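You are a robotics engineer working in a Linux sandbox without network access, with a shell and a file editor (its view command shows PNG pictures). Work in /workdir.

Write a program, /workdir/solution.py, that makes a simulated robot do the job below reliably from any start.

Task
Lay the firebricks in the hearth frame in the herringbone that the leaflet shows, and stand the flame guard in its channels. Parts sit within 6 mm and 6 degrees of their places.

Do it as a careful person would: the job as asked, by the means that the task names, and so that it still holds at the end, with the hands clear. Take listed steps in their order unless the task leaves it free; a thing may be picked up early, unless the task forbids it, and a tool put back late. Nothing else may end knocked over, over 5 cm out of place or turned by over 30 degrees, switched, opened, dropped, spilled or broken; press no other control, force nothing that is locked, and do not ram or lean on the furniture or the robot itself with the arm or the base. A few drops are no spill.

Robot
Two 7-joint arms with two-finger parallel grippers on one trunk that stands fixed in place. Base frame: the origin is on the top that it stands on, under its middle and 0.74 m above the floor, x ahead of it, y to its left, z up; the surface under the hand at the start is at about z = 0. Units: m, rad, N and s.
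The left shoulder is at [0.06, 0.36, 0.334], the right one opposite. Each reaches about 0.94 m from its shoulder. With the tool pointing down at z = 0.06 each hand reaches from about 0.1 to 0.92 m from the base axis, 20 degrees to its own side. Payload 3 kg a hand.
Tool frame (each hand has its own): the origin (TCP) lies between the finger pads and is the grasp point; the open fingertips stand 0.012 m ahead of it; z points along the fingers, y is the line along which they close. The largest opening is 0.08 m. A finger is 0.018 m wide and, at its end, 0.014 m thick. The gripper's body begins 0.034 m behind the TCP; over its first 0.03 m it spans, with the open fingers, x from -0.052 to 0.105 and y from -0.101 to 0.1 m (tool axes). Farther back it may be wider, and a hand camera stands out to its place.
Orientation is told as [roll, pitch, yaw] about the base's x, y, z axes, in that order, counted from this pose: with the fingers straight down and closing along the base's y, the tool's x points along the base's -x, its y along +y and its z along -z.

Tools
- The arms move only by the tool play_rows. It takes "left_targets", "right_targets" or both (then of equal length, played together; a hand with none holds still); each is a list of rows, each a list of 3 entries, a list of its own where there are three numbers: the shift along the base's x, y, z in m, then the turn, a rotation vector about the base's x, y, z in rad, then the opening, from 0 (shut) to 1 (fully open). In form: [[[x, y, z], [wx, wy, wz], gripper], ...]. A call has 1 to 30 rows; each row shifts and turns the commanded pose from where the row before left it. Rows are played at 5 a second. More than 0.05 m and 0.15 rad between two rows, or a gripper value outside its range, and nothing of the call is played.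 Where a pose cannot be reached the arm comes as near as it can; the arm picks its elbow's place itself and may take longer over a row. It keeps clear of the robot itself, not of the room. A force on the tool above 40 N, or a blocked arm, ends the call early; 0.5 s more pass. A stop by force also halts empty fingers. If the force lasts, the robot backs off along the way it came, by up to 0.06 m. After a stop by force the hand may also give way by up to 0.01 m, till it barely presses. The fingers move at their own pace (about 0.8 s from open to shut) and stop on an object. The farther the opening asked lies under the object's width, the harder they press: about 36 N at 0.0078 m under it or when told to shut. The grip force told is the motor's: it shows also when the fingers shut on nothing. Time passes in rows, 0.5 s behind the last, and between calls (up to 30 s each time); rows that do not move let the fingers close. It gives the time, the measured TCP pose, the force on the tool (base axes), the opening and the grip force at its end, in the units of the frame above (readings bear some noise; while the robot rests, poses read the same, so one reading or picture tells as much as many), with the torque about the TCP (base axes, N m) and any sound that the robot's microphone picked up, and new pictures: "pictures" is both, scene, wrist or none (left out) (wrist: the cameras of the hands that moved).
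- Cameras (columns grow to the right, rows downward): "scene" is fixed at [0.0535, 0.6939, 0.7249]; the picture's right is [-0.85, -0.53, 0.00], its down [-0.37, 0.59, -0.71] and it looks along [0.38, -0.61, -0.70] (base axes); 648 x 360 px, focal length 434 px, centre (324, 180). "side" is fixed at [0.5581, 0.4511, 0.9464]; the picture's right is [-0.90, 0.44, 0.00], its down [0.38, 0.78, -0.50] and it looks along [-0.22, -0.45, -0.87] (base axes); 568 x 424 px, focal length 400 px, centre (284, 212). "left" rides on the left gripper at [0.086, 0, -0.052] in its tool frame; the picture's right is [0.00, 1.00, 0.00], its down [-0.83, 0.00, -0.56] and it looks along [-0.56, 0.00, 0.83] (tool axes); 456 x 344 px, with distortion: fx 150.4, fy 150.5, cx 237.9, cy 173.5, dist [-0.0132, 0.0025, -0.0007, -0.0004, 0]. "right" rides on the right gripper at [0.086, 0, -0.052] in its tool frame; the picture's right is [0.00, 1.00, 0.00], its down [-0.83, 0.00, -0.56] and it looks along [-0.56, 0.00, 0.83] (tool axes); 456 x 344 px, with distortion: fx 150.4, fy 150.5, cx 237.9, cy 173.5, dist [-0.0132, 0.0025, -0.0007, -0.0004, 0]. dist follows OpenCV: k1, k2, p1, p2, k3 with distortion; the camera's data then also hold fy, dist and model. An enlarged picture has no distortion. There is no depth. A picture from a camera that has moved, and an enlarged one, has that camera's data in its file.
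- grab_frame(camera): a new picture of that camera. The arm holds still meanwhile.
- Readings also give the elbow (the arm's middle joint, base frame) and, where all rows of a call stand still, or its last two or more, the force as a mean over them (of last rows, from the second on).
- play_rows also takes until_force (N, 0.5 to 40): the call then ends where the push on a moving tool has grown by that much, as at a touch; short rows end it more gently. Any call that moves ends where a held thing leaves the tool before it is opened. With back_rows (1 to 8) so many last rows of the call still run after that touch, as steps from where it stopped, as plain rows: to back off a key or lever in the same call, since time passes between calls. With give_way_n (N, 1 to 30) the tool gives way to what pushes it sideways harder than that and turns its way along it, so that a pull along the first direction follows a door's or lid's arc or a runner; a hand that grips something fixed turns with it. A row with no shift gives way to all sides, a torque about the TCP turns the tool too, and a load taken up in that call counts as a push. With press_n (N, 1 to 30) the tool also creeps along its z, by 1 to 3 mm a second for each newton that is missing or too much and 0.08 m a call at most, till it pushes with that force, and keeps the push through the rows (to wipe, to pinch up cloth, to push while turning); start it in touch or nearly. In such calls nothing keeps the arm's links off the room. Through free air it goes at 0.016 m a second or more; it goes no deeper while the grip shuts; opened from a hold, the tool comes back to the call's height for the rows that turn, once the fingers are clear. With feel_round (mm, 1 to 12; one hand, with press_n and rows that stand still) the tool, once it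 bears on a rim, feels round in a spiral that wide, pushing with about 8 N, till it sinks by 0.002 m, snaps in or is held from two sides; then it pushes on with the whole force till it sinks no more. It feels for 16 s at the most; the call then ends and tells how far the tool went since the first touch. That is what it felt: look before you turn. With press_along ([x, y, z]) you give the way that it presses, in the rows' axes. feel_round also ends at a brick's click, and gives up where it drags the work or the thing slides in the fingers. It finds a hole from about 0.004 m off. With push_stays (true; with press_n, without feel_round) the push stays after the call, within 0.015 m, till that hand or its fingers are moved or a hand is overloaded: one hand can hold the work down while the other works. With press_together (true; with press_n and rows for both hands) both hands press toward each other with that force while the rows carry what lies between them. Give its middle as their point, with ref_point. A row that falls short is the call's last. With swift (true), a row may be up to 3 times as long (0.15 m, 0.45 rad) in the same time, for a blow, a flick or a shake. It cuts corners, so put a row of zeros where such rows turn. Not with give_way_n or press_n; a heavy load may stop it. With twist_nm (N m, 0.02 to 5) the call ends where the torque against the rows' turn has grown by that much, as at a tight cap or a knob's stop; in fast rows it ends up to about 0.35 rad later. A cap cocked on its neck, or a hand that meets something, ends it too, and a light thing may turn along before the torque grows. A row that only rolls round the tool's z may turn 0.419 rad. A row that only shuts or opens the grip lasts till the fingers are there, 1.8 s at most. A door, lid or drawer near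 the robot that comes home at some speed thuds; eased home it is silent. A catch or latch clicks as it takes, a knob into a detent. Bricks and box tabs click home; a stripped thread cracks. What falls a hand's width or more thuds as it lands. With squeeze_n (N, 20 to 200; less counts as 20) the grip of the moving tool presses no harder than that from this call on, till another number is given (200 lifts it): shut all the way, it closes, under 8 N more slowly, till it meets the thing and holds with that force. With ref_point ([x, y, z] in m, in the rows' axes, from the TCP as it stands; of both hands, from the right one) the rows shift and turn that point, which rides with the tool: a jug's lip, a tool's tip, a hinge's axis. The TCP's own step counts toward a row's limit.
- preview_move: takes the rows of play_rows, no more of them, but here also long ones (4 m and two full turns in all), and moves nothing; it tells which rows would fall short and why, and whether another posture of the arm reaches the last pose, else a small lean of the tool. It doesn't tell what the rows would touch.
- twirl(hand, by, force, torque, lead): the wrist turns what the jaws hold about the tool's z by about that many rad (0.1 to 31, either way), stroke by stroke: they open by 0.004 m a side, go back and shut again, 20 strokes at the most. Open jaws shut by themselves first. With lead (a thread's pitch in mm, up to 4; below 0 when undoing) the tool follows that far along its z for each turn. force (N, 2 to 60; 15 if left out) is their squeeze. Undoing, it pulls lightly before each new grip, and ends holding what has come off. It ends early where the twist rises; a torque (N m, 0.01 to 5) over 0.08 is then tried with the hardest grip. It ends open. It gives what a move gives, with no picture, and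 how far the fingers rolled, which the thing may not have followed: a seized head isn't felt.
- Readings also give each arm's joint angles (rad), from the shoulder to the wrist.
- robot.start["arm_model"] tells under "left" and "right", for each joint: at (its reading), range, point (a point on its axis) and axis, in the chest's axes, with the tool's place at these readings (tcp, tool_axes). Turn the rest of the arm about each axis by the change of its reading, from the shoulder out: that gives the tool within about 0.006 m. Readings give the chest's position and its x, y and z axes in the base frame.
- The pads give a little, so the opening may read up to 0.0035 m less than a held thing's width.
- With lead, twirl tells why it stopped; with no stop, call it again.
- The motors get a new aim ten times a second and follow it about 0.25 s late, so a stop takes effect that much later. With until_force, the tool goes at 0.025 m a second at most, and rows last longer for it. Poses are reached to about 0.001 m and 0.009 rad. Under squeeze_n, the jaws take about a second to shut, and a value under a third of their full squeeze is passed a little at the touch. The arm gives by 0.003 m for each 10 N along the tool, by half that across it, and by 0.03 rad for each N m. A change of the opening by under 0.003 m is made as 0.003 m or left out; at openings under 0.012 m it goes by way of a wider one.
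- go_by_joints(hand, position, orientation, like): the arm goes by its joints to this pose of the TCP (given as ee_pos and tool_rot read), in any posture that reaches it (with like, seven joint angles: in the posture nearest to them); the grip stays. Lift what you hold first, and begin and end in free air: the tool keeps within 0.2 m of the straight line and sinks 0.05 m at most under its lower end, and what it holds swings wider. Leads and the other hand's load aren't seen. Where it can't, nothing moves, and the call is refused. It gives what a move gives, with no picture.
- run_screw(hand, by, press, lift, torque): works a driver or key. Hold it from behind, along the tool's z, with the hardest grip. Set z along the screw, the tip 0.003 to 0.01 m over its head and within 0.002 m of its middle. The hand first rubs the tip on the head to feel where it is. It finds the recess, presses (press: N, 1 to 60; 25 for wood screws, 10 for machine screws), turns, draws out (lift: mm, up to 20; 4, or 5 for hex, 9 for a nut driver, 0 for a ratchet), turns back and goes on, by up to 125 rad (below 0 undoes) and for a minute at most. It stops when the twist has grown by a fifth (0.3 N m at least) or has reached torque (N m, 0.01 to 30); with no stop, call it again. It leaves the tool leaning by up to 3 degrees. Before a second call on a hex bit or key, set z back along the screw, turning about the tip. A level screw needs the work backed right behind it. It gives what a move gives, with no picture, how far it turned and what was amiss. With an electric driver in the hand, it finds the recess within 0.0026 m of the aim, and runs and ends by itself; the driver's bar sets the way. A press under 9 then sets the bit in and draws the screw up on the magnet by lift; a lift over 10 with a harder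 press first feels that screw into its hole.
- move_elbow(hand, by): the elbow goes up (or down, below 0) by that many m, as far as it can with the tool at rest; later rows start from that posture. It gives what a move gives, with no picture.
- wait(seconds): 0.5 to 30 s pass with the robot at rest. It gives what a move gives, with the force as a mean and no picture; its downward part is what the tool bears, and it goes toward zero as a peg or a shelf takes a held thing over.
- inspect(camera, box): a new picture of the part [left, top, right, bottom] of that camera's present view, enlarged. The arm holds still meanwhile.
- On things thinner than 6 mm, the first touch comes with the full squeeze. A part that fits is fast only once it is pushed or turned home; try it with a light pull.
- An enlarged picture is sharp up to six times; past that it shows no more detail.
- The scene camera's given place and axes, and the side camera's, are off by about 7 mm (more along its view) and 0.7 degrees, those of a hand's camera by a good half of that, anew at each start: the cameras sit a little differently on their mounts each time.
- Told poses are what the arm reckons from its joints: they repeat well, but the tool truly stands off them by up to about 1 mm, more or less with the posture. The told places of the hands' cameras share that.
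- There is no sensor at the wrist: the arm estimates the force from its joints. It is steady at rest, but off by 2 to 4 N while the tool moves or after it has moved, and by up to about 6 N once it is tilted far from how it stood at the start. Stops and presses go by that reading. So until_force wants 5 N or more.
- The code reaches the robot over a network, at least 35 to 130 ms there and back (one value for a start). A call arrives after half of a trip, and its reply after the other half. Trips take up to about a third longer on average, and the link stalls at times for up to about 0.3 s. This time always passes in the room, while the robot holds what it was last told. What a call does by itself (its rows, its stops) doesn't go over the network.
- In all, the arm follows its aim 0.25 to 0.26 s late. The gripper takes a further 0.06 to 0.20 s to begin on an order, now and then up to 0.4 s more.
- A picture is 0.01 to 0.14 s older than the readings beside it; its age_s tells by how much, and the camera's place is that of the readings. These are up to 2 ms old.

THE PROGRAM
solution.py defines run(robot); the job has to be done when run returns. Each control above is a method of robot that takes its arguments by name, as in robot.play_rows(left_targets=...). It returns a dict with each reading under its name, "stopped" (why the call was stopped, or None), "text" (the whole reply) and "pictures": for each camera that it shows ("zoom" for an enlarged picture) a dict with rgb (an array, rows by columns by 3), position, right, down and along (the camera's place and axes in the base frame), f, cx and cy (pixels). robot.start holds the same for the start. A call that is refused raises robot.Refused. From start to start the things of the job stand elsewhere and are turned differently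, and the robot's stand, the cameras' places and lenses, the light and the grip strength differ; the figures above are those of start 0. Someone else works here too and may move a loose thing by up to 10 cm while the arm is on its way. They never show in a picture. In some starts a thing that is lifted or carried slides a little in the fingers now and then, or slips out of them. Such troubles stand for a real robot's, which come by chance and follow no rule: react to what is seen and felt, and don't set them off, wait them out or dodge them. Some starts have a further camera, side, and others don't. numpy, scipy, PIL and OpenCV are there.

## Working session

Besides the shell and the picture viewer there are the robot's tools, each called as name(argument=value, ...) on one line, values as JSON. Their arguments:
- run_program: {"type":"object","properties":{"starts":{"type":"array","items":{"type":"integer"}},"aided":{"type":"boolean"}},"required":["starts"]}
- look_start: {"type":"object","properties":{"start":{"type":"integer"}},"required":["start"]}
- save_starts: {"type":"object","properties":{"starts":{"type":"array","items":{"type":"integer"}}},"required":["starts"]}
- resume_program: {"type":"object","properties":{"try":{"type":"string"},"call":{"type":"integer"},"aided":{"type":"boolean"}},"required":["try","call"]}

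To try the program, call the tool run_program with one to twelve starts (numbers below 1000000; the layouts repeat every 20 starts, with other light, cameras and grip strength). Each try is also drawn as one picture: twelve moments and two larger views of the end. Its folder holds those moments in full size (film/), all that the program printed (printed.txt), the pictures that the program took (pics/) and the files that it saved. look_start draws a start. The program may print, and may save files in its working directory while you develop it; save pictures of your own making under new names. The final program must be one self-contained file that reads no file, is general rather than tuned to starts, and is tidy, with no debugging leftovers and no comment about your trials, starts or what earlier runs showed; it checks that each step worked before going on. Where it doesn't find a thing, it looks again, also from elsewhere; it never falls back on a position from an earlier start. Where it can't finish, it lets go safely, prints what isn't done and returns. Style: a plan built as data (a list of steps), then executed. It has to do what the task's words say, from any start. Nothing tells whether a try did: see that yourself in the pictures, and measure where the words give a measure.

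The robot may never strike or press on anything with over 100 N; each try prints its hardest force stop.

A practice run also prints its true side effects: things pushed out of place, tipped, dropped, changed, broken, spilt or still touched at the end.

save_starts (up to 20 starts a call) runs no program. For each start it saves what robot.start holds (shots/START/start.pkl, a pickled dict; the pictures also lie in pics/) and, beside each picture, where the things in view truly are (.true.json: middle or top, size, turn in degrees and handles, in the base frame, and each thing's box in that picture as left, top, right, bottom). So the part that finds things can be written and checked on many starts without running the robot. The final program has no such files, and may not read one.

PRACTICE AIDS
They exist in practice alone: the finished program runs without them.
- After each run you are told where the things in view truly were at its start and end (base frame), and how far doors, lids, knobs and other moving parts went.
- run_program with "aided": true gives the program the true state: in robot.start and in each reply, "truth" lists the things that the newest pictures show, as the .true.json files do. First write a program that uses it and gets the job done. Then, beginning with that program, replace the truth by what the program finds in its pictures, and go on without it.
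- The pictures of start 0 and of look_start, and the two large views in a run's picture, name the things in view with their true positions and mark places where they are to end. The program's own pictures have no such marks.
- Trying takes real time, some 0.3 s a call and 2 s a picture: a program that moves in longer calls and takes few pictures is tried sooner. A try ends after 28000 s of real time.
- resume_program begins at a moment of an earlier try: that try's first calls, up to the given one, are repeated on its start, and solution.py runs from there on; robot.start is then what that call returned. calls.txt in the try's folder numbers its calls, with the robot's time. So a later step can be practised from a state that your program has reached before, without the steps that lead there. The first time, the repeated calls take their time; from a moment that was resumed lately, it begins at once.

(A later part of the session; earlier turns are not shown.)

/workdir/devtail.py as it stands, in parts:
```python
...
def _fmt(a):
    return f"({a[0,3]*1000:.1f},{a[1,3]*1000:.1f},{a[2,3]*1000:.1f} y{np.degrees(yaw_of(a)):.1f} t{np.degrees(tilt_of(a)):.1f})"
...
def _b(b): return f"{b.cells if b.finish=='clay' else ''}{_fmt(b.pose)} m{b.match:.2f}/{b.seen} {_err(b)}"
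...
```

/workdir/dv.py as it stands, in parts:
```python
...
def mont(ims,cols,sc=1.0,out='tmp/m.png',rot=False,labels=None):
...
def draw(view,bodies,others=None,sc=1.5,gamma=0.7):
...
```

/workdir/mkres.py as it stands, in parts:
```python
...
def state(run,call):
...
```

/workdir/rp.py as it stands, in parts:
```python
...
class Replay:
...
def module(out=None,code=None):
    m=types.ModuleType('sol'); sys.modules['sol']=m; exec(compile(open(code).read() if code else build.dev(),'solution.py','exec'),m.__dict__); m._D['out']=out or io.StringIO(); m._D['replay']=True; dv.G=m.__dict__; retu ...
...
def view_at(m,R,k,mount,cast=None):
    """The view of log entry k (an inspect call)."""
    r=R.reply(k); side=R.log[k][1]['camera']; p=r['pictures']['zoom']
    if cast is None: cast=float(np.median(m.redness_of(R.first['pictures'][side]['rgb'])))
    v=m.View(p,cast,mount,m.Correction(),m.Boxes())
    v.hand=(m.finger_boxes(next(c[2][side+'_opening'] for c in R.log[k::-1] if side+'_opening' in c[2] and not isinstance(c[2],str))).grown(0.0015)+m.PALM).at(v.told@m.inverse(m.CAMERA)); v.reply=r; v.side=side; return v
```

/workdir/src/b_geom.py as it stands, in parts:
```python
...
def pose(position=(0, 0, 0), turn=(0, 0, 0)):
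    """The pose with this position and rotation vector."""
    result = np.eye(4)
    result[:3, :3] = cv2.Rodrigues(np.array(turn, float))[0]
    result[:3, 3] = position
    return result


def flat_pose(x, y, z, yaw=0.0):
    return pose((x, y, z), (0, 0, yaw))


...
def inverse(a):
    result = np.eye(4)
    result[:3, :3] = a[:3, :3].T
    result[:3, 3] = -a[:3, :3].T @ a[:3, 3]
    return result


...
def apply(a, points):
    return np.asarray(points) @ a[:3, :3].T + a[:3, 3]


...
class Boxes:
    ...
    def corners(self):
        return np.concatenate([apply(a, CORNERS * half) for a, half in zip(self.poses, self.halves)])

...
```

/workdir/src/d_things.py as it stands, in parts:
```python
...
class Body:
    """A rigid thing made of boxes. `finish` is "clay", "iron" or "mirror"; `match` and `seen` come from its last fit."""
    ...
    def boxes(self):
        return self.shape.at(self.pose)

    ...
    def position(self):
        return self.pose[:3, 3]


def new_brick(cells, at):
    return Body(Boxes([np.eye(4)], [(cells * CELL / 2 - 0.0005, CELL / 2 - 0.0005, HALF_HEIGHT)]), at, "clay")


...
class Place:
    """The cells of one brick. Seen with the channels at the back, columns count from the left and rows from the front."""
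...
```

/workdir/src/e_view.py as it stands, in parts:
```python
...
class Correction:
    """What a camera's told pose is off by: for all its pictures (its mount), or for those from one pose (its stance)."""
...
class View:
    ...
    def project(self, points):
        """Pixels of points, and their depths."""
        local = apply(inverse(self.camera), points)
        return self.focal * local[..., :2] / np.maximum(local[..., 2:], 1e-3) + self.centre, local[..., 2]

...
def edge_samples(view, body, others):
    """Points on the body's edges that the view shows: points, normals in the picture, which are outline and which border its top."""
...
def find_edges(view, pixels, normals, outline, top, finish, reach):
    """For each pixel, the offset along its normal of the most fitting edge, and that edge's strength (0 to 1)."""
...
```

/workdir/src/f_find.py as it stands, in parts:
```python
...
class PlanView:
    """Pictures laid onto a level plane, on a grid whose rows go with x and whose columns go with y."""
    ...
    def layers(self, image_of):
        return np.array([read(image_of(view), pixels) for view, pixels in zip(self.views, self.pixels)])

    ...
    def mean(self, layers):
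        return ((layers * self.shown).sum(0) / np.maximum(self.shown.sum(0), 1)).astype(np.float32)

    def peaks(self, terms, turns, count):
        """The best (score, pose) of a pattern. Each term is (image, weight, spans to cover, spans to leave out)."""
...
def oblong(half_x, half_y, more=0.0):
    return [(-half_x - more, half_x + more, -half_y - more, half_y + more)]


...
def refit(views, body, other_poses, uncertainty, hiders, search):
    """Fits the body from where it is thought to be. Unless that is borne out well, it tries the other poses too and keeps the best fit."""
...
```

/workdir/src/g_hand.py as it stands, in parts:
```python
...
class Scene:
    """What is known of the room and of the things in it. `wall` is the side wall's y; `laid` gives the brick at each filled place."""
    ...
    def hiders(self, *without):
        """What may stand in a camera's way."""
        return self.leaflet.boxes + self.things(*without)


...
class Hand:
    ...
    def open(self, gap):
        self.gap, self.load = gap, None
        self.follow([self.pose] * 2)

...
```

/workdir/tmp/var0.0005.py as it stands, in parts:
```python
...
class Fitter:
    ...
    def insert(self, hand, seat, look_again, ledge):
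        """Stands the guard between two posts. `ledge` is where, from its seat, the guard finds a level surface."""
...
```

View /workdir/runs/028_start47/film.png

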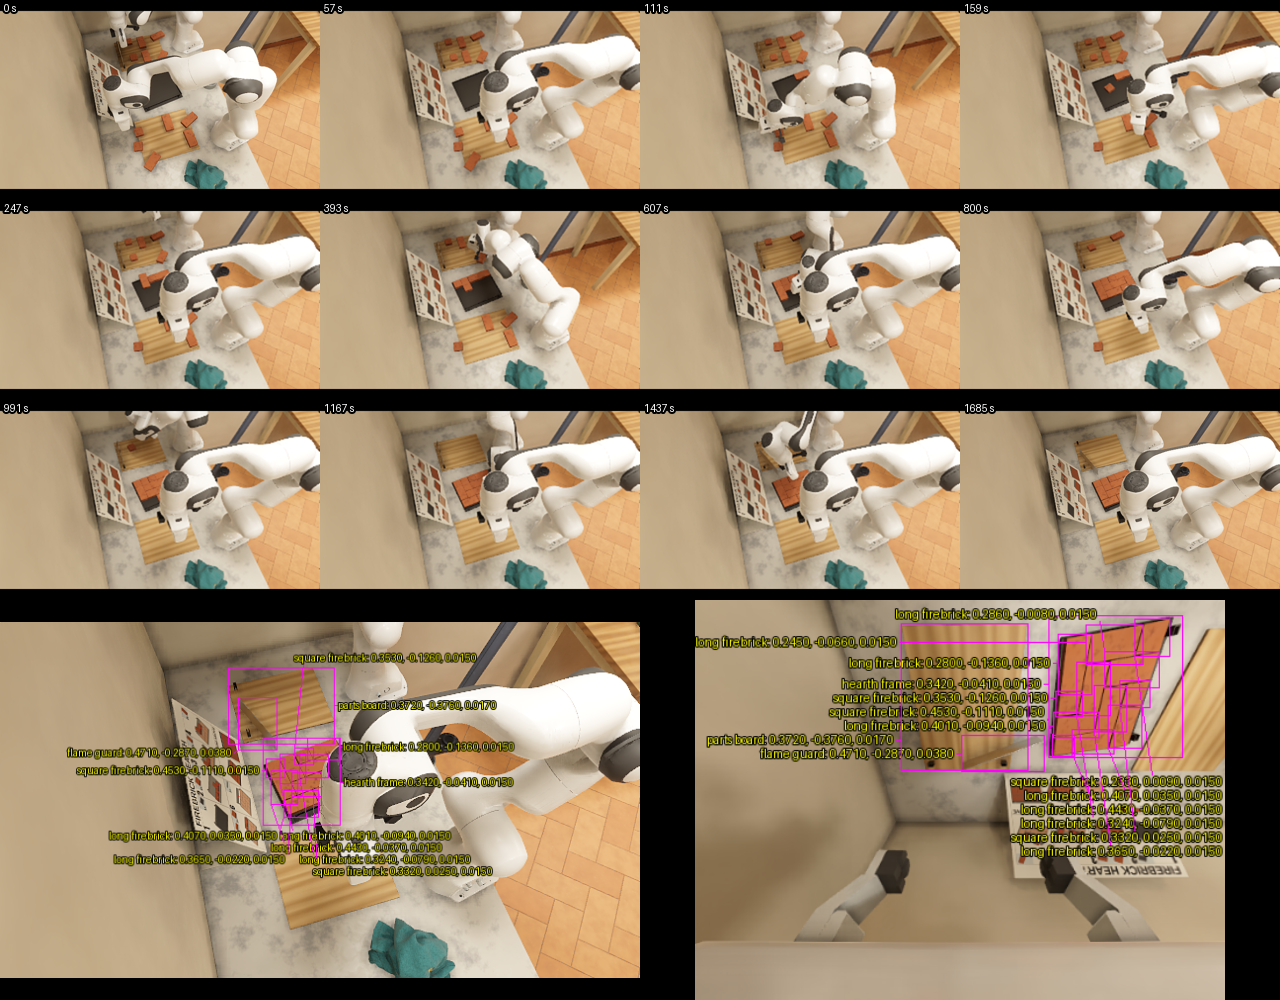

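```bash
cd /workdir && cat src/e_view.py | sed -n '1,213p'; sed -n 1,60p dv.py
```

```text
# ---------------------------------------------------------------------------------- pictures and edge fits

RED_LEVEL = 0.14
CAMERA = pose((0.086, 0, -0.052)) @ pose(turn=(0, -0.597, 0)) @ pose(turn=(0, 0, np.pi / 2))    # in the tool frame
PALM = Boxes.spanning((-0.028, 0.028, -0.11, 0.11, -0.12, -0.032))
ROUNDING = {"clay": 0.0015, "iron": 0.0, "mirror": 0.0005}      # radius of the edges
SHADOW = 0.001                                                  # by which its shadow widens the iron's foot
EDGES = [(k, (k + 1) % 3, (k + 2) % 3, s, t) for k in range(3) for s in (-1, 1) for t in (-1, 1)]


@dataclass(eq=False)
class Correction:
    """What a camera's told pose is off by: for all its pictures (its mount), or for those from one pose (its stance)."""
    pose: np.ndarray = field(default_factory=lambda: np.eye(4))


def redness_of(rgb, cast=0.0):
    """About 0.28 higher on the bricks than on wood, iron and stone: in shade, and in light so bright that it bleaches them."""
    red, green, blue = cv2.split(cv2.GaussianBlur(np.asarray(rgb, np.float32), (0, 0), 1.0) + 12)
    bleached = np.clip((green - 117) / 80, 0, 1.4) * np.clip(4 - 5 * blue / red, 0, 1)
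    return (np.log(red) - 1.55 * np.log(green) + 0.55 * np.log(blue) - cast) * (1 + bleached)


def aimed_at(point, yaw, pitch, reach):
    """The tool pose from which the hand camera has the point in the middle of its picture, `reach` away."""
    tool = tool_pose(0, 0, 0, yaw, pitch)
    return shifted(tool, point - apply(tool @ CAMERA, (0, 0, reach)))


class View:
    """An undistorted picture of a hand camera with its colour cast; `hand` are the parts of the hand that stand in its way."""

    def __init__(self, picture, cast, mount, stance, hand):
        self.told = pose(picture["position"])
        self.told[:3, :3] = Rotation.from_matrix(np.array([picture["right"], picture["down"], picture["along"]]).T).as_matrix()
        self.mount, self.stance, self.hand = mount, stance, hand
        self.focal, self.centre = picture["f"], np.array([picture["cx"], picture["cy"]]) - 0.5
        self.rgb = cv2.GaussianBlur(np.asarray(picture["rgb"], np.float32), (0, 0), 0.7)
        self.redness = redness_of(picture["rgb"], cast)
        self.grey = self.rgb.mean(2)
        self.bright = np.percentile(self.grey, 80)
        self.size = np.array(self.grey.shape[::-1])

    @property
    def camera(self):
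        return self.told @ self.stance.pose @ self.mount.pose

    @property
    def eye(self):
        return self.camera[:3, 3]

    def project(self, points):
        """Pixels of points, and their depths."""
        local = apply(inverse(self.camera), points)
        return self.focal * local[..., :2] / np.maximum(local[..., 2:], 1e-3) + self.centre, local[..., 2]

    def rays(self, pixels):
        pixels = np.asarray(pixels, float)
        return np.concatenate([(pixels - self.centre) / self.focal, np.ones_like(pixels[..., :1])], -1) @ self.camera[:3, :3].T

    def at_height(self, pixels, z):
        """The points at height z that the pixels show."""
        rays = self.rays(pixels)
        return self.eye + rays * ((z - self.eye[2]) / np.minimum(rays[..., 2], -1e-3))[..., None]

    def shows(self, points, hiders, border=2.0):
        """Which points lie in the picture and are not behind the hand or the hiders."""
        pixels, depth = self.project(points)
        inside = (depth > 0.02) & ((pixels >= border) & (pixels <= self.size - 1 - border)).all(-1)
        inside[inside] = ~(self.hand + hiders).hide(points[inside], self.eye)
        return inside


def read(image, pixels):
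    """The image's values at pixels (..., 2)."""
    flat = np.asarray(pixels, np.float32).reshape(-1, 2)
    padded = np.resize(flat, (len(flat) // 1000 + 1, 1000, 2))
    values = cv2.remap(image, padded, None, cv2.INTER_LINEAR, borderMode=cv2.BORDER_REPLICATE)
    return values.reshape(-1, *image.shape[2:])[:len(flat)].reshape(pixels.shape[:-1] + image.shape[2:])


def edge_samples(view, body, others):
    """Points on the body's edges that the view shows: points, normals in the picture, which are outline and which border its top."""
    eye, samples, boxes = view.eye, [], body.boxes
    for a, half in zip(boxes.poses, boxes.halves):
        for k, i, j, s, t in EDGES:
            middle = a[:3, 3] + s * half[i] * a[:3, i] + t * half[j] * a[:3, j]
            front, back = sorted((s * a[:3, i], t * a[:3, j]), key=lambda normal: (normal @ (eye - middle) <= 0, -normal[2]))
            sight, scale = unit(eye - middle), view.focal / np.linalg.norm(eye - middle)
            outline = back @ sight <= 0
            narrowest = 2 * scale * min(s * a[:3, i] @ sight * half[j], t * a[:3, j] @ sight * half[i])
            count = int(min(40 + 200 * half[k], (half[k] - 0.001) * scale / 2))
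            if front @ sight <= 0 or count < 2 or (not outline and (body.finish == "iron" or narrowest < 4)):
                continue
            across = np.cross(a[:3, k], sight)
            bulge = unit(across * np.sign(across @ (front + back)) if outline else front + back)
            line = middle + np.linspace(-1, 1, count + 2)[1:-1, None] * (half[k] - 0.001) * a[:3, k]
            inset = ROUNDING[body.finish] * (bulge - front - back) + SHADOW * (body.finish == "iron" and middle[2] < 0.002) * front
            traits = np.r_[inset, a[:3, k], back, outline, front[2] > 0.7]
            samples.append(np.c_[line, np.tile(traits, (count, 1))])
    sharp, inset, along, outward, flags = np.split(np.concatenate(samples or [np.zeros((0, 14))]), [3, 6, 9, 12], axis=1)
    pixels, depth = view.project(sharp)
    normals = unit(view.project(sharp + 1e-4 * along)[0] - pixels + 1e-12)[:, ::-1] * (1, -1)
    normals *= np.sign(((view.project(sharp + 1e-4 * outward)[0] - pixels) * normals).sum(1))[:, None]
    keep = view.shows(sharp + 0.0003 * unit(eye - sharp), others + boxes.grown(-0.0002), 4)
    tests = [(view.hand, 2.5, 1.0)]
    if body.finish == "iron":
        tests += [(boxes, 0.2, 1.6), (boxes + others, 2.5, 1.6), (others, -3.0, 1.6)]
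    for things, aside, beyond in tests:
        keep[keep] = ~things.hide(eye + view.rays((pixels + aside * normals)[keep]) * beyond * depth[keep, None], eye)
    return (sharp + inset)[keep], normals[keep], *(flags[keep].T > 0)


def find_edges(view, pixels, normals, outline, top, finish, reach):
    """For each pixel, the offset along its normal of the most fitting edge, and that edge's strength (0 to 1)."""
    step, flank = 0.5, 6
    offsets = np.arange(-np.ceil(reach) - 3.5, np.ceil(reach) + 3.51, step)
    lines = pixels[:, None] + offsets[:, None] * normals[:, None]
    strips = lines + np.array([-1.5, 0, 1.5])[:, None, None, None] * (normals[:, ::-1] * (1, -1))[:, None]
    rgb, redness = read(view.rgb, strips).mean(0), read(view.redness, strips).mean(0)
    slope = np.gradient(rgb, step, axis=1)
    steep = np.linalg.norm(slope, axis=2)
    inner, outer = (np.clip((np.roll(redness, n, 1) - RED_LEVEL) / 0.12 + 0.5, 0, 1) for n in (flank, -flank))
    contrast = steep / (np.maximum(np.roll(rgb, flank, 1), np.roll(rgb, -flank, 1)).mean(2) + 20)
    darker = slope.sum(2) < 0
    if finish == "clay":
        against_other = inner * (1 - outer) * np.minimum(contrast / 0.04, 1) * (0.8 + np.minimum(contrast, 0.4) / 2)
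        against_red = inner * np.minimum(contrast / 0.15, 1) * np.where(darker, 1.0, 0.7)
        score = np.where(outline[:, None], np.maximum(against_other, 0.55 * against_red), 0.8 * against_red * outer)
        unshaded = np.roll(rgb[..., 0], flank, 1) / np.maximum.accumulate(rgb[..., 0] + 1, 1)
        score *= np.where(top[:, None], np.clip((unshaded - 0.5) / 0.3, 0.05, 1), 1)
    elif finish == "iron":
        score = ~darker * (1 - inner) * np.minimum(contrast / 0.3, 1) * np.minimum(np.roll(rgb, -flank, 1).mean(2) / (0.55 * view.bright), 1) ** 2
    else:
        score = np.minimum(contrast / 0.12, 1)
    peak = (steep >= np.roll(steep, 1, 1)) & (steep > np.roll(steep, -1, 1)) & (np.abs(offsets) <= reach)
    best = (peak * score * np.exp(-0.7 * (offsets / reach) ** 2)).argmax(1).clip(1, len(offsets) - 2)
    rows = np.arange(len(pixels))
    before, at, after = (steep[rows, best + n] for n in (-1, 0, 1))
    fine = 0.5 * (before - after) / np.minimum(before - 2 * at + after, -1e-6)
    return offsets[best] + step * fine.clip(-1, 1), (peak * score)[rows, best]


def spread(across, height, lean, yaw):
    """Standard deviations of a pose, in its own axes: shifts along x, y, z and turns about them."""
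    return np.array([across, across, height, lean, lean, yaw])


STANCE_ERROR = spread(0.0005, 0.0005, 0.0015, 0.0015)
MOUNT_ERROR = spread(0.004, 0.005, 0.01, 0.01)
BLEED = 0.3             # pixels by which a bright ground eats into an outline


def agreement(bodies, few=10):
    """The share of the bodies' edge points that their last fit found, less a little where there were few."""
    return sum(body.match * body.seen for body in bodies) / (sum(body.seen for body in bodies) + few)


def fit_edges(views, spreads, hiders, search, carrier=None):
    """Moves bodies so that their edges lie on those in the views, looking `search` metres to either side.

    `spreads` gives the uncertainty of each body, and of each camera correction that is to be fitted along.
    A `carrier` is one of the bodies on which all the others ride.
    Sets each body's `seen`, the number of edge points in view, and `match`, the share of them that were found.
    """
    parts = list(spreads)
    bodies = [part for part in parts if isinstance(part, Body)]
    prior = 1 / np.concatenate(list(spreads.values())) ** 2
    moved = np.zeros(len(prior))
    for body in bodies:
        body.match, body.seen = 0.0, 0
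    for share in (1.0, 0.7, 0.45, 0.25, 0.12, 0.0):
        found = []
        for body in bodies:
            others = boxes_of(b for b in bodies if b is not body) + hiders
            for view in views:
                if not view.shows(apply(body.pose, FILLING * np.abs(body.shape.corners()).max(0)), Boxes(), -20).any():
                    continue
                points, normals, outline, top = edge_samples(view, body, others)
                if not len(points):
                    continue
                pixels, depth = view.project(points)
                reach = float(np.clip(share * search * view.focal / np.median(depth), 2.5, 40))
                miss, strength = find_edges(view, pixels, normals, outline, top, body.finish, reach)
                miss += outline * BLEED * (body.finish != "mirror")
                pull = np.c_[normals * view.focal, -((pixels - view.centre) * normals).sum(1)] / depth[:, None]
                pull = pull @ view.camera[:3, :3].T
                row = np.zeros((len(points), len(parts), 6))
                for part in (body, carrier, view.stance, view.mount):
                    if part in spreads:
                        axes, sign = (part.pose, 1) if part in bodies else (view.camera, -1)
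                        local = sign * pull @ axes[:3, :3]
                        row[:, parts.index(part)] = np.c_[local, np.cross(apply(inverse(axes), points), local)]
                found.append((row.reshape(len(points), -1), miss, strength, outline, np.full(len(points), parts.index(body)),
                              np.full(len(points), 0.3 * reach)))
        if not found:
            return
        rows, misses, strengths, outlines, owners, scales = map(np.concatenate, zip(*found))
        change = np.zeros(len(prior))
        for loosen in (3.0, 2.0, 1.4, 1.0, 1.0):
            trust = strengths / (1 + ((misses - rows @ change) / (loosen * scales)) ** 2) ** 1.5 / 1.5 ** 2
            change = np.linalg.solve(rows.T @ (trust[:, None] * rows) + np.diag(prior), rows.T @ (trust * misses) - prior * moved)
        moved += change
        for part, (shift, turn) in zip(parts, change.reshape(-1, 2, 3)):
            step = part.pose @ pose(shift, turn) @ inverse(part.pose)
            for rider in bodies if part is carrier else [part]:
                rider.pose = tidy(step @ rider.pose)
    hits = (np.abs(misses - rows @ change) < 1.8) & (strengths > 0.15)
    for body in bodies:
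        own = (owners == parts.index(body)) & (outlines | hits)
        body.seen, body.match = int(own.sum()), float(hits[own].sum() / max(own.sum(), 1))


import pickle,glob,cv2,numpy as np,time,sys
np.set_printoptions(precision=2,suppress=True,linewidth=200)
def load(run): return pickle.load(open(f'{run}/log.pkl','rb'))
def pics(log,tag): return [p for t,r in log if t==tag for p in r.get('pictures',{}).values()]
def source(g,upto='z'):
    for f in sorted(glob.glob('src/*.py')):
        if f[4]<=upto: exec(compile(open(f).read(),f,'exec'),g)
    globals()['G']=g
def mont(ims,cols,sc=1.0,out='tmp/m.png',rot=False,labels=None):
    o=[]
    for k,i in enumerate(ims):
        if i.ndim==2: i=np.dstack([i]*3)
        i=np.clip(i,0,255).astype(np.uint8)[...,::-1]
        if rot: i=i[::-1,::-1]
        i=cv2.resize(np.ascontiguousarray(i),None,fx=sc,fy=sc,interpolation=cv2.INTER_CUBIC if sc>1 else cv2.INTER_AREA)
        if labels: cv2.putText(i,str(labels[k]),(3,12),0,0.45,(0,255,255),1)
        o.append(i)
    H=max(i.shape[0] for i in o);W=max(i.shape[1] for i in o)
    M=np.zeros(((len(o)+cols-1)//cols*H,cols*W,3),np.uint8)
    for k,i in enumerate(o): M[k//cols*H:k//cols*H+i.shape[0],k%cols*W:k%cols*W+i.shape[1]]=i
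    cv2.imwrite(out,M)
def draw(view,bodies,others=None,sc=1.5,gamma=0.7):
    im=cv2.resize((255*(view.rgb/255)**gamma).astype(np.uint8),None,fx=sc,fy=sc,interpolation=cv2.INTER_CUBIC)
    for b in bodies:
        oth=G['boxes_of'](o for o in bodies if o is not b)+(others if others is not None else G['Boxes']())
        P,n,*o=G['edge_samples'](view,b,oth)
        if not len(P): continue
        U=view.project(P)[0]; m,s=G['find_edges'](view,U,n,*o,b.finish,2.5)
        for u,ok in zip(U,(np.abs(m)<1.8)&(s>0.15)):
            cv2.circle(im,tuple(np.round(((u+0.5)*sc-0.5)*8).astype(int).tolist()),7,(0,255,0) if ok else (0,80,255),-1,cv2.LINE_AA,3)
    return im
def undist(p):
    if 'dist' not in p: return p
    K=np.array([[p['f'],0,p['cx']-.5],[0,p['fy'],p['cy']-.5],[0,0,1]]); K2=K.copy(); K2[1,1]=p['f']
    return dict(p,rgb=cv2.undistort(p['rgb'],K,p['dist'],None,K2))
def mkview(p,mount,opening=0.08):
    v=G['View'](undist(p),mount,G['Correction'](),G['Boxes']())
    v.hand=(G['finger_boxes'](opening).grown(0.0015)+G['PALM']).at(v.told@G['inverse'](G['CAMERA'])); return v
TRUTH=pickle.load(open('/workdir/truth20.pkl','rb'))
def true_frame(t): return G['flat_pose'](t['centre'][0],t['centre'][1],0,np.radians(t['yaw']))@G['pose']((0,-0.009,0))

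import os
if os.path.exists('/workdir/tmp/m.png'): os.remove('/workdir/tmp/m.png')
```

```bash
cd /workdir && grep -H "find_guard.*waits False" runs/*/out.txt | cut -c1-120; sed -n 1,95p src/f_find.py; grep -n "guard" hooks.py | cut -c1-260
```

```text
runs/025_start36/out.txt:[31] find_guard (308.5,-361.3,7.4 y88.7 t87.5) m1.00/276 err[ 0.5  1.7 -2.6] -0.3/-2.5 waits Fa
runs/028_start42/out.txt:[732] find_guard (419.0,-304.9,13.0 y78.9 t87.8) m1.00/296 err[ 1.   1.1 -1. ] -0.1/-1.2 waits 
runs/028_start46/out.txt:[1127] find_guard (366.7,-363.1,9.1 y89.5 t87.8) m1.00/284 err[-0.3  1.9 -0.9] -0.5/-2.2 waits 
runs/028_start47/out.txt:[943] find_guard (319.1,-354.9,17.3 y2.5 t81.8) m0.89/299 err[-151.9  -67.9  -20.7] -18.5/81.8 
runs/028_start47/out.txt:[987] find_guard (349.4,-297.0,37.1 y6.0 t82.0) m0.91/367 err[-121.6  -10.    -0.9] -15.0/82.0 
runs/028_start47/out.txt:[1024] find_guard (319.6,-284.9,6.2 y3.1 t78.3) m0.93/258 err[-151.4    2.1  -31.8] -17.9/78.3 
runs/028_start47/out.txt:[1062] find_guard (319.1,-355.0,17.9 y2.6 t80.8) m0.89/298 err[-151.9  -68.   -20.1] -18.4/80.8
runs/028_start47/out.txt:[1101] find_guard (462.1,-268.6,38.1 y110.9 t0.8) m0.87/307 err[-8.9 18.4  0.1] -0.1/0.8 waits 
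runs/028_start47/out.txt:[1137] find_guard (319.7,-284.4,5.5 y3.2 t78.6) m0.94/257 err[-151.3    2.6  -32.5] -17.8/78.6 
runs/028_start48/out.txt:[804] find_guard (448.9,-272.9,13.0 y144.3 t88.9) m0.99/248 err[ 1.9  1.1 -1. ] 0.3/0.9 waits F
runs/028_start48/out.txt:[844] find_guard (449.4,-271.7,12.5 y143.5 t89.2) m1.00/268 err[ 2.4  0.3 -1.5] -0.5/1.2 waits 
# ---------------------------------------------------------------------------------- finding things

GRID = 0.002
WORKTOP = (0.10, 0.66, -0.70, 0.70)
LOOSE = spread(0.005, 0.006, 0.15, 0.08)
ON_TABLE = spread(0.004, 0.0003, 0.001, 0.02)
IN_PLACE = spread(0.0004, 0.0001, 0.001, 0.004)
FALLEN = np.array([0.008, 0.008, 0.008, 0.3, 0.1, 0.1])
PINCHED = np.array([0.003, 0.002, 0.0005, 0.01, 0.01, 0.1])
IN_POSTS = np.array([0.0007, 0.0003, 0.0002, 0.01, 0.001, 0.002])


class PlanView:
    """Pictures laid onto a level plane, on a grid whose rows go with x and whose columns go with y."""

    def __init__(self, views, z, hiders, area=WORKTOP):
        x, y = np.meshgrid(np.arange(area[0], area[1], GRID), np.arange(area[2], area[3], GRID), indexing="ij")
        self.views, self.points = views, np.dstack([x, y, np.full(x.shape, z)])
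        self.pixels = [view.project(self.points)[0] for view in views]
        self.shown = np.array([view.shows(self.points, hiders) for view in views])

    def layers(self, image_of):
        return np.array([read(image_of(view), pixels) for view, pixels in zip(self.views, self.pixels)])

    @staticmethod
    def agreed(layers, valid, otherwise=0.0):
        """The least value that any valid layer gives."""
        return np.where(valid.any(0), np.where(valid, layers, np.inf).min(0), otherwise).astype(np.float32)

    def mean(self, layers):
        return ((layers * self.shown).sum(0) / np.maximum(self.shown.sum(0), 1)).astype(np.float32)

    def peaks(self, terms, turns, count):
        """The best (score, pose) of a pattern. Each term is (image, weight, spans to cover, spans to leave out)."""
        size = int(np.hypot(*np.abs([span for term in terms for span in term[2]]).reshape(-1, 2, 2).max((0, 2))) / GRID) + 1
        u, v = np.mgrid[-size:size + 1, -size:size + 1] * GRID
        best, best_turn = np.full(self.points.shape[:2], -9.0), np.zeros(self.points.shape[:2])
        for turn in turns:
            x, y = u * np.cos(turn) + v * np.sin(turn), v * np.cos(turn) - u * np.sin(turn)

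            def within(spans):
                return sum((x >= x0) & (x <= x1) & (y >= y0) & (y <= y1) for x0, x1, y0, y1 in spans) > 0

            score = 0
            for image, weight, cover, leave in terms:
                mask = (within(cover) > within(leave)).astype(np.float32)
                score = score + cv2.filter2D(image, -1, weight * mask / mask.sum(), borderType=cv2.BORDER_CONSTANT)
            best_turn[score > best] = turn
            best = np.maximum(best, score)
        tops = np.argwhere(best >= cv2.dilate(best, np.ones((9, 9))))
        tops = tops[np.argsort(-best[tuple(tops.T)])[:count]]
        return [(best[i, j], flat_pose(*self.points[i, j], best_turn[i, j])) for i, j in tops]


def oblong(half_x, half_y, more=0.0):
    return [(-half_x - more, half_x + more, -half_y - more, half_y + more)]


def darkness(view):
    return np.clip((0.62 - view.grey / view.bright) / 0.3, 0, 1) * (view.redness < RED_LEVEL)


def clay(view):
    return np.clip((view.redness - RED_LEVEL) / 0.1 + 0.5, 0, 1)


def creases(view):
    log = np.log(view.grey + 15)
    return np.minimum(np.hypot(*np.gradient(log)) / 0.06, 1)


def refit(views, body, other_poses, uncertainty, hiders, search):
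    """Fits the body from where it is thought to be. Unless that is borne out well, it tries the other poses too and keeps the best fit."""
    fits = []
    for guess in (body.pose, *other_poses):
        fits.append(Body(body.shape, guess, body.finish))
        for reach in (search, search / 2):
            fit_edges(views, {fits[-1]: uncertainty}, hiders, reach)
        if fits[0].match > 0.95:
            break
    best = max(fits, key=lambda fit: agreement([fit]))
    body.pose, body.match, body.seen = best.pose, best.match, best.seen


def frame_guesses(views, hiders):
    """Rough poses that the frame may have: an oblong of iron, or of iron and bricks, with its channels at either side."""
    plan = PlanView(views, 0.014, hiders)
    filled = plan.agreed(np.maximum(plan.layers(darkness), plan.layers(clay)), plan.shown)
    outline = oblong(0.130, 0.114)
    terms = [(filled, 1.0, outline, oblong(0.130, 0.114, -0.008)), (filled, -1.0, oblong(0.130, 0.114, 0.010), outline)]
    _, middle = plan.peaks(terms, np.arange(0, np.pi, 0.04), 1)[0]
    return [middle @ flat_pose(0, 0, -0.014, turn) @ pose((0, back, 0)) for turn in (0, np.pi) for back in (-0.002, -0.009, -0.016)]


def standing_guesses(views, hiders, area, ground=BOARD_TOP):
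4:_hook(Survey, 'find_parts', lambda r, s: f"laid {len(s.scene.laid)} loose {len(s.scene.loose)} wall {s.scene.wall:.3f} guard {s.scene.guard and _b(s.scene.guard)}\n" + '\n'.join('      ' + _fmt(b.pose) + f" {b.cells} m{b.match:.2f}" for b in s.scene.loose))
16:_hook(Survey, 'measure_guard', lambda r, s, v: f"{_b(s.scene.guard)} waits {s.scene.guard_waits}")
17:_hook(Survey, 'find_guard', lambda r, s, a: f"{s.scene.guard and _b(s.scene.guard)} waits {s.scene.guard_waits} truth {[(t['centre'],t['yaw'],t['tilt'],t['foot_top_z']) for t in _D['seen'].values() if t['name']=='flame guard']}")
19:_hook(Fitter, 'hand_over', lambda r, s, g, t: f"{t.side} {_fmt(t.pose)} {_b(s.scene.guard)}")
20:_hook(Fitter, 'regrip', lambda r, s, h: f"{_b(s.scene.guard)}")
22:_hook(Survey, 'guard_stands', lambda r, s, h: f"{r} off {_fmt(inverse(s.scene.frame.pose @ GUARD_IN_FRAME) @ s.scene.guard.pose)} {_b(s.scene.guard)}")
23:_hook(Fitter, 'take', lambda r, s, h: f"{h.side} {h.opening} {_b(s.scene.guard)} q{h.joints}")
```

```bash
cd /workdir && cat > tmp/gset.py <<'EOF'
"""Builds a set of fallen-guard cases: (name, state, log index, truth)."""
import sys,re,pickle,glob,io,contextlib; sys.path.insert(0,'/workdir')
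import numpy as np, rp, mkres
def cases():
    out=[]
    for f in sorted(glob.glob('runs/*/out.txt')):
        run=f.split('/')[1]
        if run.startswith('025'): continue
        for l in open(f):
            m=re.match(r'\s*\[(\d+)\] find_guard .*waits False truth (\[.*\])',l)
            if m: out.append((run,int(m[1]),eval(m[2])))
    return out
def load(m,run,k):
    S=mkres.state(run,66); R=rp.Replay('runs/'+run); A=np.array
    ks=[i for i in range(k) if R.log[i][0]=='inspect'][-12:]
    mounts={s:m.Correction(A(p)) for s,p in zip(('left','right'),S['mounts'])}
    V=[rp.view_at(m,R,i,mounts[R.log[i][1]['camera']]) for i in ks]
    sc=m.Scene(wall=S['wall']); sc.leaflet=m.Body(m.SHEET,A(S['bodies']['leaflet']),'mirror'); sc.frame=m.Body(m.FRAME,A(S['bodies']['frame']),'iron')
    sc.holders=m.Body(m.POSTS,A(S['bodies']['holders']),'iron')
    for q in S['places']:
        p=m.Place(*q); sc.laid[p]=m.new_brick(p.cells,sc.frame.pose@p.pose)
    y=sc.frame.position[1]
    areas=[(V[:4],(0.10,0.66,-0.72,y-0.1)),(V[8:],(0.10,0.66,y+0.1,0.72)),(V[4:8],(0.10,0.60,y-0.2,y+0.2))]
    return sc,areas
if __name__=='__main__':
    C=cases(); print(C)
    m=rp.module()
    for run,k,t in C: mkres.state(run,66)
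    m=rp.module()
    sc,areas=load(m,'028_start47',943); sc2,a2=load(m,'028_start47',1101)
    rp.mont([v.rgb for v in areas[0][0]]+[v.rgb for v in a2[0][0][1::2]],3,1.0)
EOF
time python tmp/gset.py
```

```text
[('028_start42', 732, [([0.418, -0.306, 0.014], -101.0, 89, [0.008, 0.019])]), ('028_start46', 1127, [([0.367, -0.365, 0.01], -90.0, 90, [0.008, 0.011])]), ('028_start47', 943, [([0.471, -0.287, 0.038], -69.0, 0, [0.008, 0.068])]), ('028_start47', 987, [([0.471, -0.287, 0.038], -69.0, 0, [0.008, 0.068])]), ('028_start47', 1024, [([0.471, -0.287, 0.038], -69.0, 0, [0.008, 0.068])]), ('028_start47', 1062, [([0.471, -0.287, 0.038], -69.0, 0, [0.008, 0.068])]), ('028_start47', 1101, [([0.471, -0.287, 0.038], -69.0, 0, [0.008, 0.068])]), ('028_start47', 1137, [([0.471, -0.287, 0.038], -69.0, 0, [0.008, 0.068])]), ('028_start48', 804, [([0.447, -0.274, 0.014], -36.0, 88, [0.008, 0.019])]), ('028_start48', 844, [([0.447, -0.272, 0.014], -36.0, 88, [0.008, 0.019])])]
real	0m56.523s
user	0m57.096s
sys	0m0.480s
```

View /workdir/tmp/m.png

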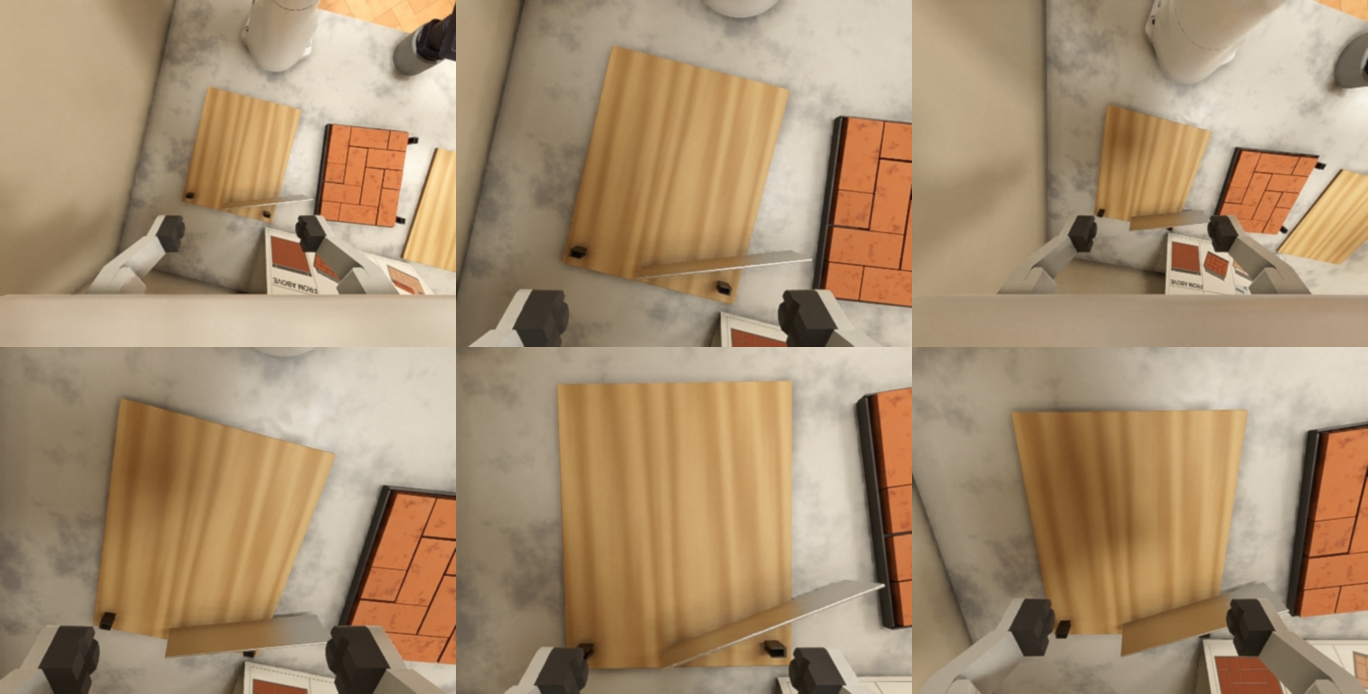

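```bash
cd /workdir && cat > tmp/t70.py <<'EOF'
import sys; sys.path.insert(0,'/workdir'); sys.path.insert(0,'/workdir/tmp')
import numpy as np, rp, gset, time, pickle
from multiprocessing import Pool
np.set_printoptions(precision=2,suppress=True,linewidth=220)
def metrics(m,views,g,hiders):
    S=[]
    for v in views:
        P,n,o,t=m.edge_samples(v,g,hiders)
        if not len(P): continue
        U=v.project(P)[0]; miss,s=m.find_edges(v,U,n,o,t,'mirror',2.5)
        S.append(np.c_[s*(np.abs(miss)<1.8),o,np.abs(m.apply(m.inverse(g.pose),P)[:,0])>0.1085])
    if not S: return np.zeros(6)
    S=np.concatenate(S); s=S[:,0]; end=S[:,2]>0
    return np.array([(s>0.15).mean(),(s>0.3).mean(),(s>0.5).mean(),s.mean(),s[end].mean() if end.any() else -1,len(s)])
def job(c):
    run,k,t=c; m=rp.module(); sc,areas=gset.load(m,run,k); out=[]; T=np.array(t[0][0])
    hid=sc.leaflet.boxes
    for views,area in areas[:1]:
        guesses=[g for ground in (0.004,0.016,0.026) for f in (m.standing_guesses,m.lying_guesses) for g in f(views,hid,area,ground)]
        G=[m.Body(m.GUARD,g,'mirror') for g in guesses]
        for g in G: m.refit(views,g,[],m.FALLEN,hid,0.008)
        R=[(np.linalg.norm(g.position-T),metrics(m,views,g,hid),g) for g in G]
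        good=sorted([r for r in R if r[0]<0.03],key=lambda r:r[0])[:2]; bad=sorted([r for r in R if r[0]>=0.03],key=lambda r:-r[1][3])[:2]
        out.append(f'{run} {k}')
        for tag,rs in(('T',good),('F',bad)):
            for d,me,g in rs: out.append(f'   {tag} {d*1000:5.0f} {me} low {g.boxes.corners()[:,2].min()*1000:.0f} {m._fmt(g.pose)}')
    return '\n'.join(out)
if __name__=='__main__':
    with Pool(2) as p:
        for r in p.imap(job,gset.cases()): print(r)
EOF
time OMP_NUM_THREADS=1 python tmp/t70.py
```

```text
028_start42 732
   T     2 [  1.   1.   1.   1.   1. 296.] low 7 (419.0,-304.9,13.0 y78.8 t87.8)
   T     2 [  1.   1.   1.   1.   1. 296.] low 7 (419.0,-304.9,13.0 y78.8 t87.8)
   F   138 [  0.8   0.8   0.8   0.7   0.4 306. ] low 14 (288.8,-259.9,24.6 y8.6 t86.2)
   F   134 [  0.8   0.8   0.8   0.7   0.4 300. ] low -3 (295.3,-252.1,11.8 y8.9 t79.7)
028_start46 1127
   T     2 [  1.    1.    0.9   0.9   0.8 284. ] low 6 (366.7,-363.1,9.1 y89.5 t87.8)
   T     2 [  1.    1.    0.9   0.9   0.8 284. ] low 6 (366.7,-363.1,9.1 y89.5 t87.8)
   F   166 [  0.9   0.8   0.8   0.8   0.7 253. ] low -1 (319.1,-207.6,30.8 y169.1 t9.3)
   F   167 [  0.9   0.8   0.8   0.8   0.5 256. ] low 2 (314.3,-207.6,32.2 y169.6 t9.2)
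028_start47 943
   F   204 [ 1.   0.9  0.9  0.9  1.  15. ] low -4 (651.5,-198.0,6.0 y13.4 t75.2)
   F   171 [  0.8   0.6   0.5   0.6   0.4 243. ] low 3 (336.0,-182.7,34.9 y7.9 t8.4)
028_start47 987
   F   155 [  0.6   0.5   0.5   0.5   0.4 320. ] low 25 (341.6,-203.3,55.4 y8.5 t8.8)
   F   153 [  0.7   0.5   0.5   0.5   0.3 300. ] low 5 (343.1,-205.8,19.6 y11.3 t81.0)
028_start47 1024
   F    96 [  0.7   0.6   0.5   0.5   0.8 249. ] low 10 (502.7,-377.5,44.9 y91.6 t8.0)
   F    93 [  0.7   0.6   0.5   0.5   0.7 245. ] low 8 (503.9,-374.2,41.3 y91.3 t7.6)
028_start47 1062
   F   202 [ 0.9  0.8  0.7  0.8  0.9 21. ] low -1 (649.7,-198.2,7.5 y15.5 t77.5)
   F   194 [ 0.8  0.7  0.7  0.7  0.7 37. ] low 15 (644.8,-202.5,18.6 y15.4 t88.5)
028_start47 1101
   T    21 [  0.9   0.8   0.8   0.8   0.3 304. ] low 8 (461.9,-268.2,38.2 y110.9 t0.8)
   F   154 [  0.6   0.5   0.5   0.5   0.3 300. ] low 4 (342.0,-204.6,19.5 y11.3 t76.2)
   F   143 [  0.6   0.5   0.5   0.5   0.3 294. ] low 0 (368.8,-186.4,34.9 y10.4 t4.5)
028_start47 1137
   F    98 [  0.7   0.6   0.5   0.6   0.7 239. ] low -6 (507.3,-377.3,31.4 y89.4 t8.6)
   F   159 [  0.8   0.8   0.7   0.5   0.4 258. ] low 8 (418.0,-434.8,14.4 y3.3 t86.7)
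028_start48 804
   T     2 [  1.    1.    1.    0.9   0.9 249. ] low 7 (449.0,-272.9,13.0 y144.3 t88.9)
   T     2 [  1.    1.    1.    0.9   0.9 249. ] low 7 (449.0,-272.9,13.0 y144.3 t88.9)
   F   217 [ 0.9  0.9  0.9  0.9  1.  53. ] low -1 (649.6,-196.7,15.3 y17.8 t74.0)
   F   209 [ 0.9  0.9  0.8  0.8  0.8 67. ] low 6 (642.8,-200.8,24.2 y17.5 t73.4)
028_start48 844
   T     3 [  1.    1.    1.    0.9   0.9 268. ] low 7 (449.4,-271.7,12.5 y143.5 t89.2)
   T     3 [  1.    1.    1.    0.9   0.9 268. ] low 7 (449.4,-271.7,12.5 y143.5 t89.2)
   F   232 [ 1.  1.  1.  1.  1. 23.] low 19 (666.6,-198.6,28.3 y16.2 t78.7)
   F   218 [ 1.   0.9  0.9  0.9  0.9 32. ] low -1 (653.0,-200.5,15.2 y15.6 t77.7)
real	1m5.897s
user	2m9.783s
sys	0m0.859s
```

```bash
cd /workdir && cat > tmp/t71.py <<'EOF'
import sys; sys.path.insert(0,'/workdir'); sys.path.insert(0,'/workdir/tmp')
import numpy as np, rp, gset, mkres, cv2
from t70 import metrics
m=rp.module(); run='028_start47'
S=mkres.state(run,66); R=rp.Replay('runs/'+run); A=np.array
mounts={s:m.Correction(A(p)) for s,p in zip(('left','right'),S['mounts'])}
V=[rp.view_at(m,R,i,mounts[R.log[i][1]['camera']]) for i in range(1101,1106) if R.log[i][0]=='inspect']
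sc,areas=gset.load(m,run,1101); hid=sc.hiders()
T=m.flat_pose(0.471,-0.287,0.038,np.radians(-69))
g=m.Body(m.GUARD,m.flat_pose(0.4621,-0.2686,0.0381,np.radians(110.9)),'mirror')
m.refit(V,g,[],m.FALLEN/5,hid,0.005); print(m._b(g),metrics(m,V,g,hid))
t=m.Body(m.GUARD,T,'mirror'); m.refit(V,t,[],m.FALLEN/5,hid,0.005); print(m._b(t),metrics(m,V,t,hid))
ims=[rp.draw(v,[t],hid,1.0) for v in V]
for k in (943,987,1024,1062,1101,1137):
    sc,areas=gset.load(m,run,k); views,area=areas[0]; hid=sc.leaflet.boxes
    t=m.Body(m.GUARD,T,'mirror'); m.refit(views,t,[],m.FALLEN,hid,0.008); print(k,m._b(t),metrics(m,views,t,hid))
    high=m.PlanView(views,0.068,hid,area)
    L=np.array([cv2.morphologyEx(l,cv2.MORPH_TOPHAT,np.ones((5,5))) for l in high.layers(lambda v:np.log(v.rgb[...,2]+15))])
    for nm,b in(('mean',np.minimum(high.mean(L)/0.2,1)),('sat',high.mean(np.minimum(L/0.1,1)))):
        terms=[(b,1.0,m.oblong(0.11,0.0015),[]),(b,-1.0,m.oblong(0.11,0.01),m.oblong(0.11,0.005))]
        print('   ',nm,[(round(float(s),2),int(1000*np.linalg.norm(p[:2,3]-T[:2,3]))) for s,p in high.peaks(terms,np.arange(0,np.pi,0.015),5)])
    if k in(943,1024,1101): ims.append(255*np.dstack([b]*3)*1.0)
rp.mont(ims,3,1.0)
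EOF
time python tmp/t71.py
```

```text
(462.8,-267.6,38.9 y110.9 t0.6) m0.68/399  [  0.7   0.6   0.6   0.6   0.2 410. ]
(471.0,-287.7,37.4 y-69.1 t0.4) m0.95/400  [  0.9   0.9   0.8   0.8   0.8 406. ]
943 (469.6,-286.6,35.8 y-69.4 t1.5) m0.95/271  [  0.9   0.9   0.9   0.9   0.7 271. ]
    mean [(0.8, 169), (0.77, 179), (0.76, 148), (0.49, 4), (0.42, 48)]
    sat [(0.68, 165), (0.66, 157), (0.63, 149), (0.56, 176), (0.55, 145)]
987 (469.6,-287.2,37.2 y-69.1 t0.8) m0.97/306  [  1.    0.9   0.9   0.9   0.7 306. ]
    mean [(0.87, 154), (0.85, 144), (0.84, 164), (0.81, 135), (0.8, 177)]
    sat [(0.75, 142), (0.73, 140), (0.73, 149), (0.72, 173), (0.71, 148)]
1024 (470.8,-286.5,33.6 y-68.9 t0.9) m0.99/234  [  1.    1.    1.    0.9   0.8 234. ]
    mean [(0.54, 4), (0.51, 145), (0.49, 193), (0.49, 182), (0.48, 28)]
    sat [(0.52, 5), (0.39, 145), (0.37, 195), (0.37, 184), (0.33, 82)]
1062 (470.2,-286.8,35.0 y-69.3 t1.4) m0.96/270  [  1.    0.9   0.9   0.9   0.7 270. ]
    mean [(0.77, 151), (0.76, 158), (0.74, 170), (0.73, 143), (0.62, 130)]
    sat [(0.65, 159), (0.64, 167), (0.53, 164), (0.53, 144), (0.52, 169)]
1101 (469.4,-287.1,37.5 y-69.2 t0.9) m0.94/308  [  0.9   0.9   0.8   0.8   0.6 308. ]
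    mean [(0.86, 146), (0.86, 155), (0.82, 166), (0.79, 178), (0.75, 129)]
    sat [(0.76, 145), (0.72, 143), (0.71, 151), (0.71, 148), (0.69, 123)]
1137 (470.9,-286.5,33.9 y-68.9 t0.8) m0.99/234  [  1.    1.    1.    0.9   0.8 234. ]
    mean [(0.53, 5), (0.52, 145), (0.5, 154), (0.5, 195), (0.5, 184)]
    sat [(0.51, 1), (0.4, 43), (0.38, 147), (0.37, 202), (0.37, 191)]
real	0m16.514s
user	0m16.607s
sys	0m0.104s
```

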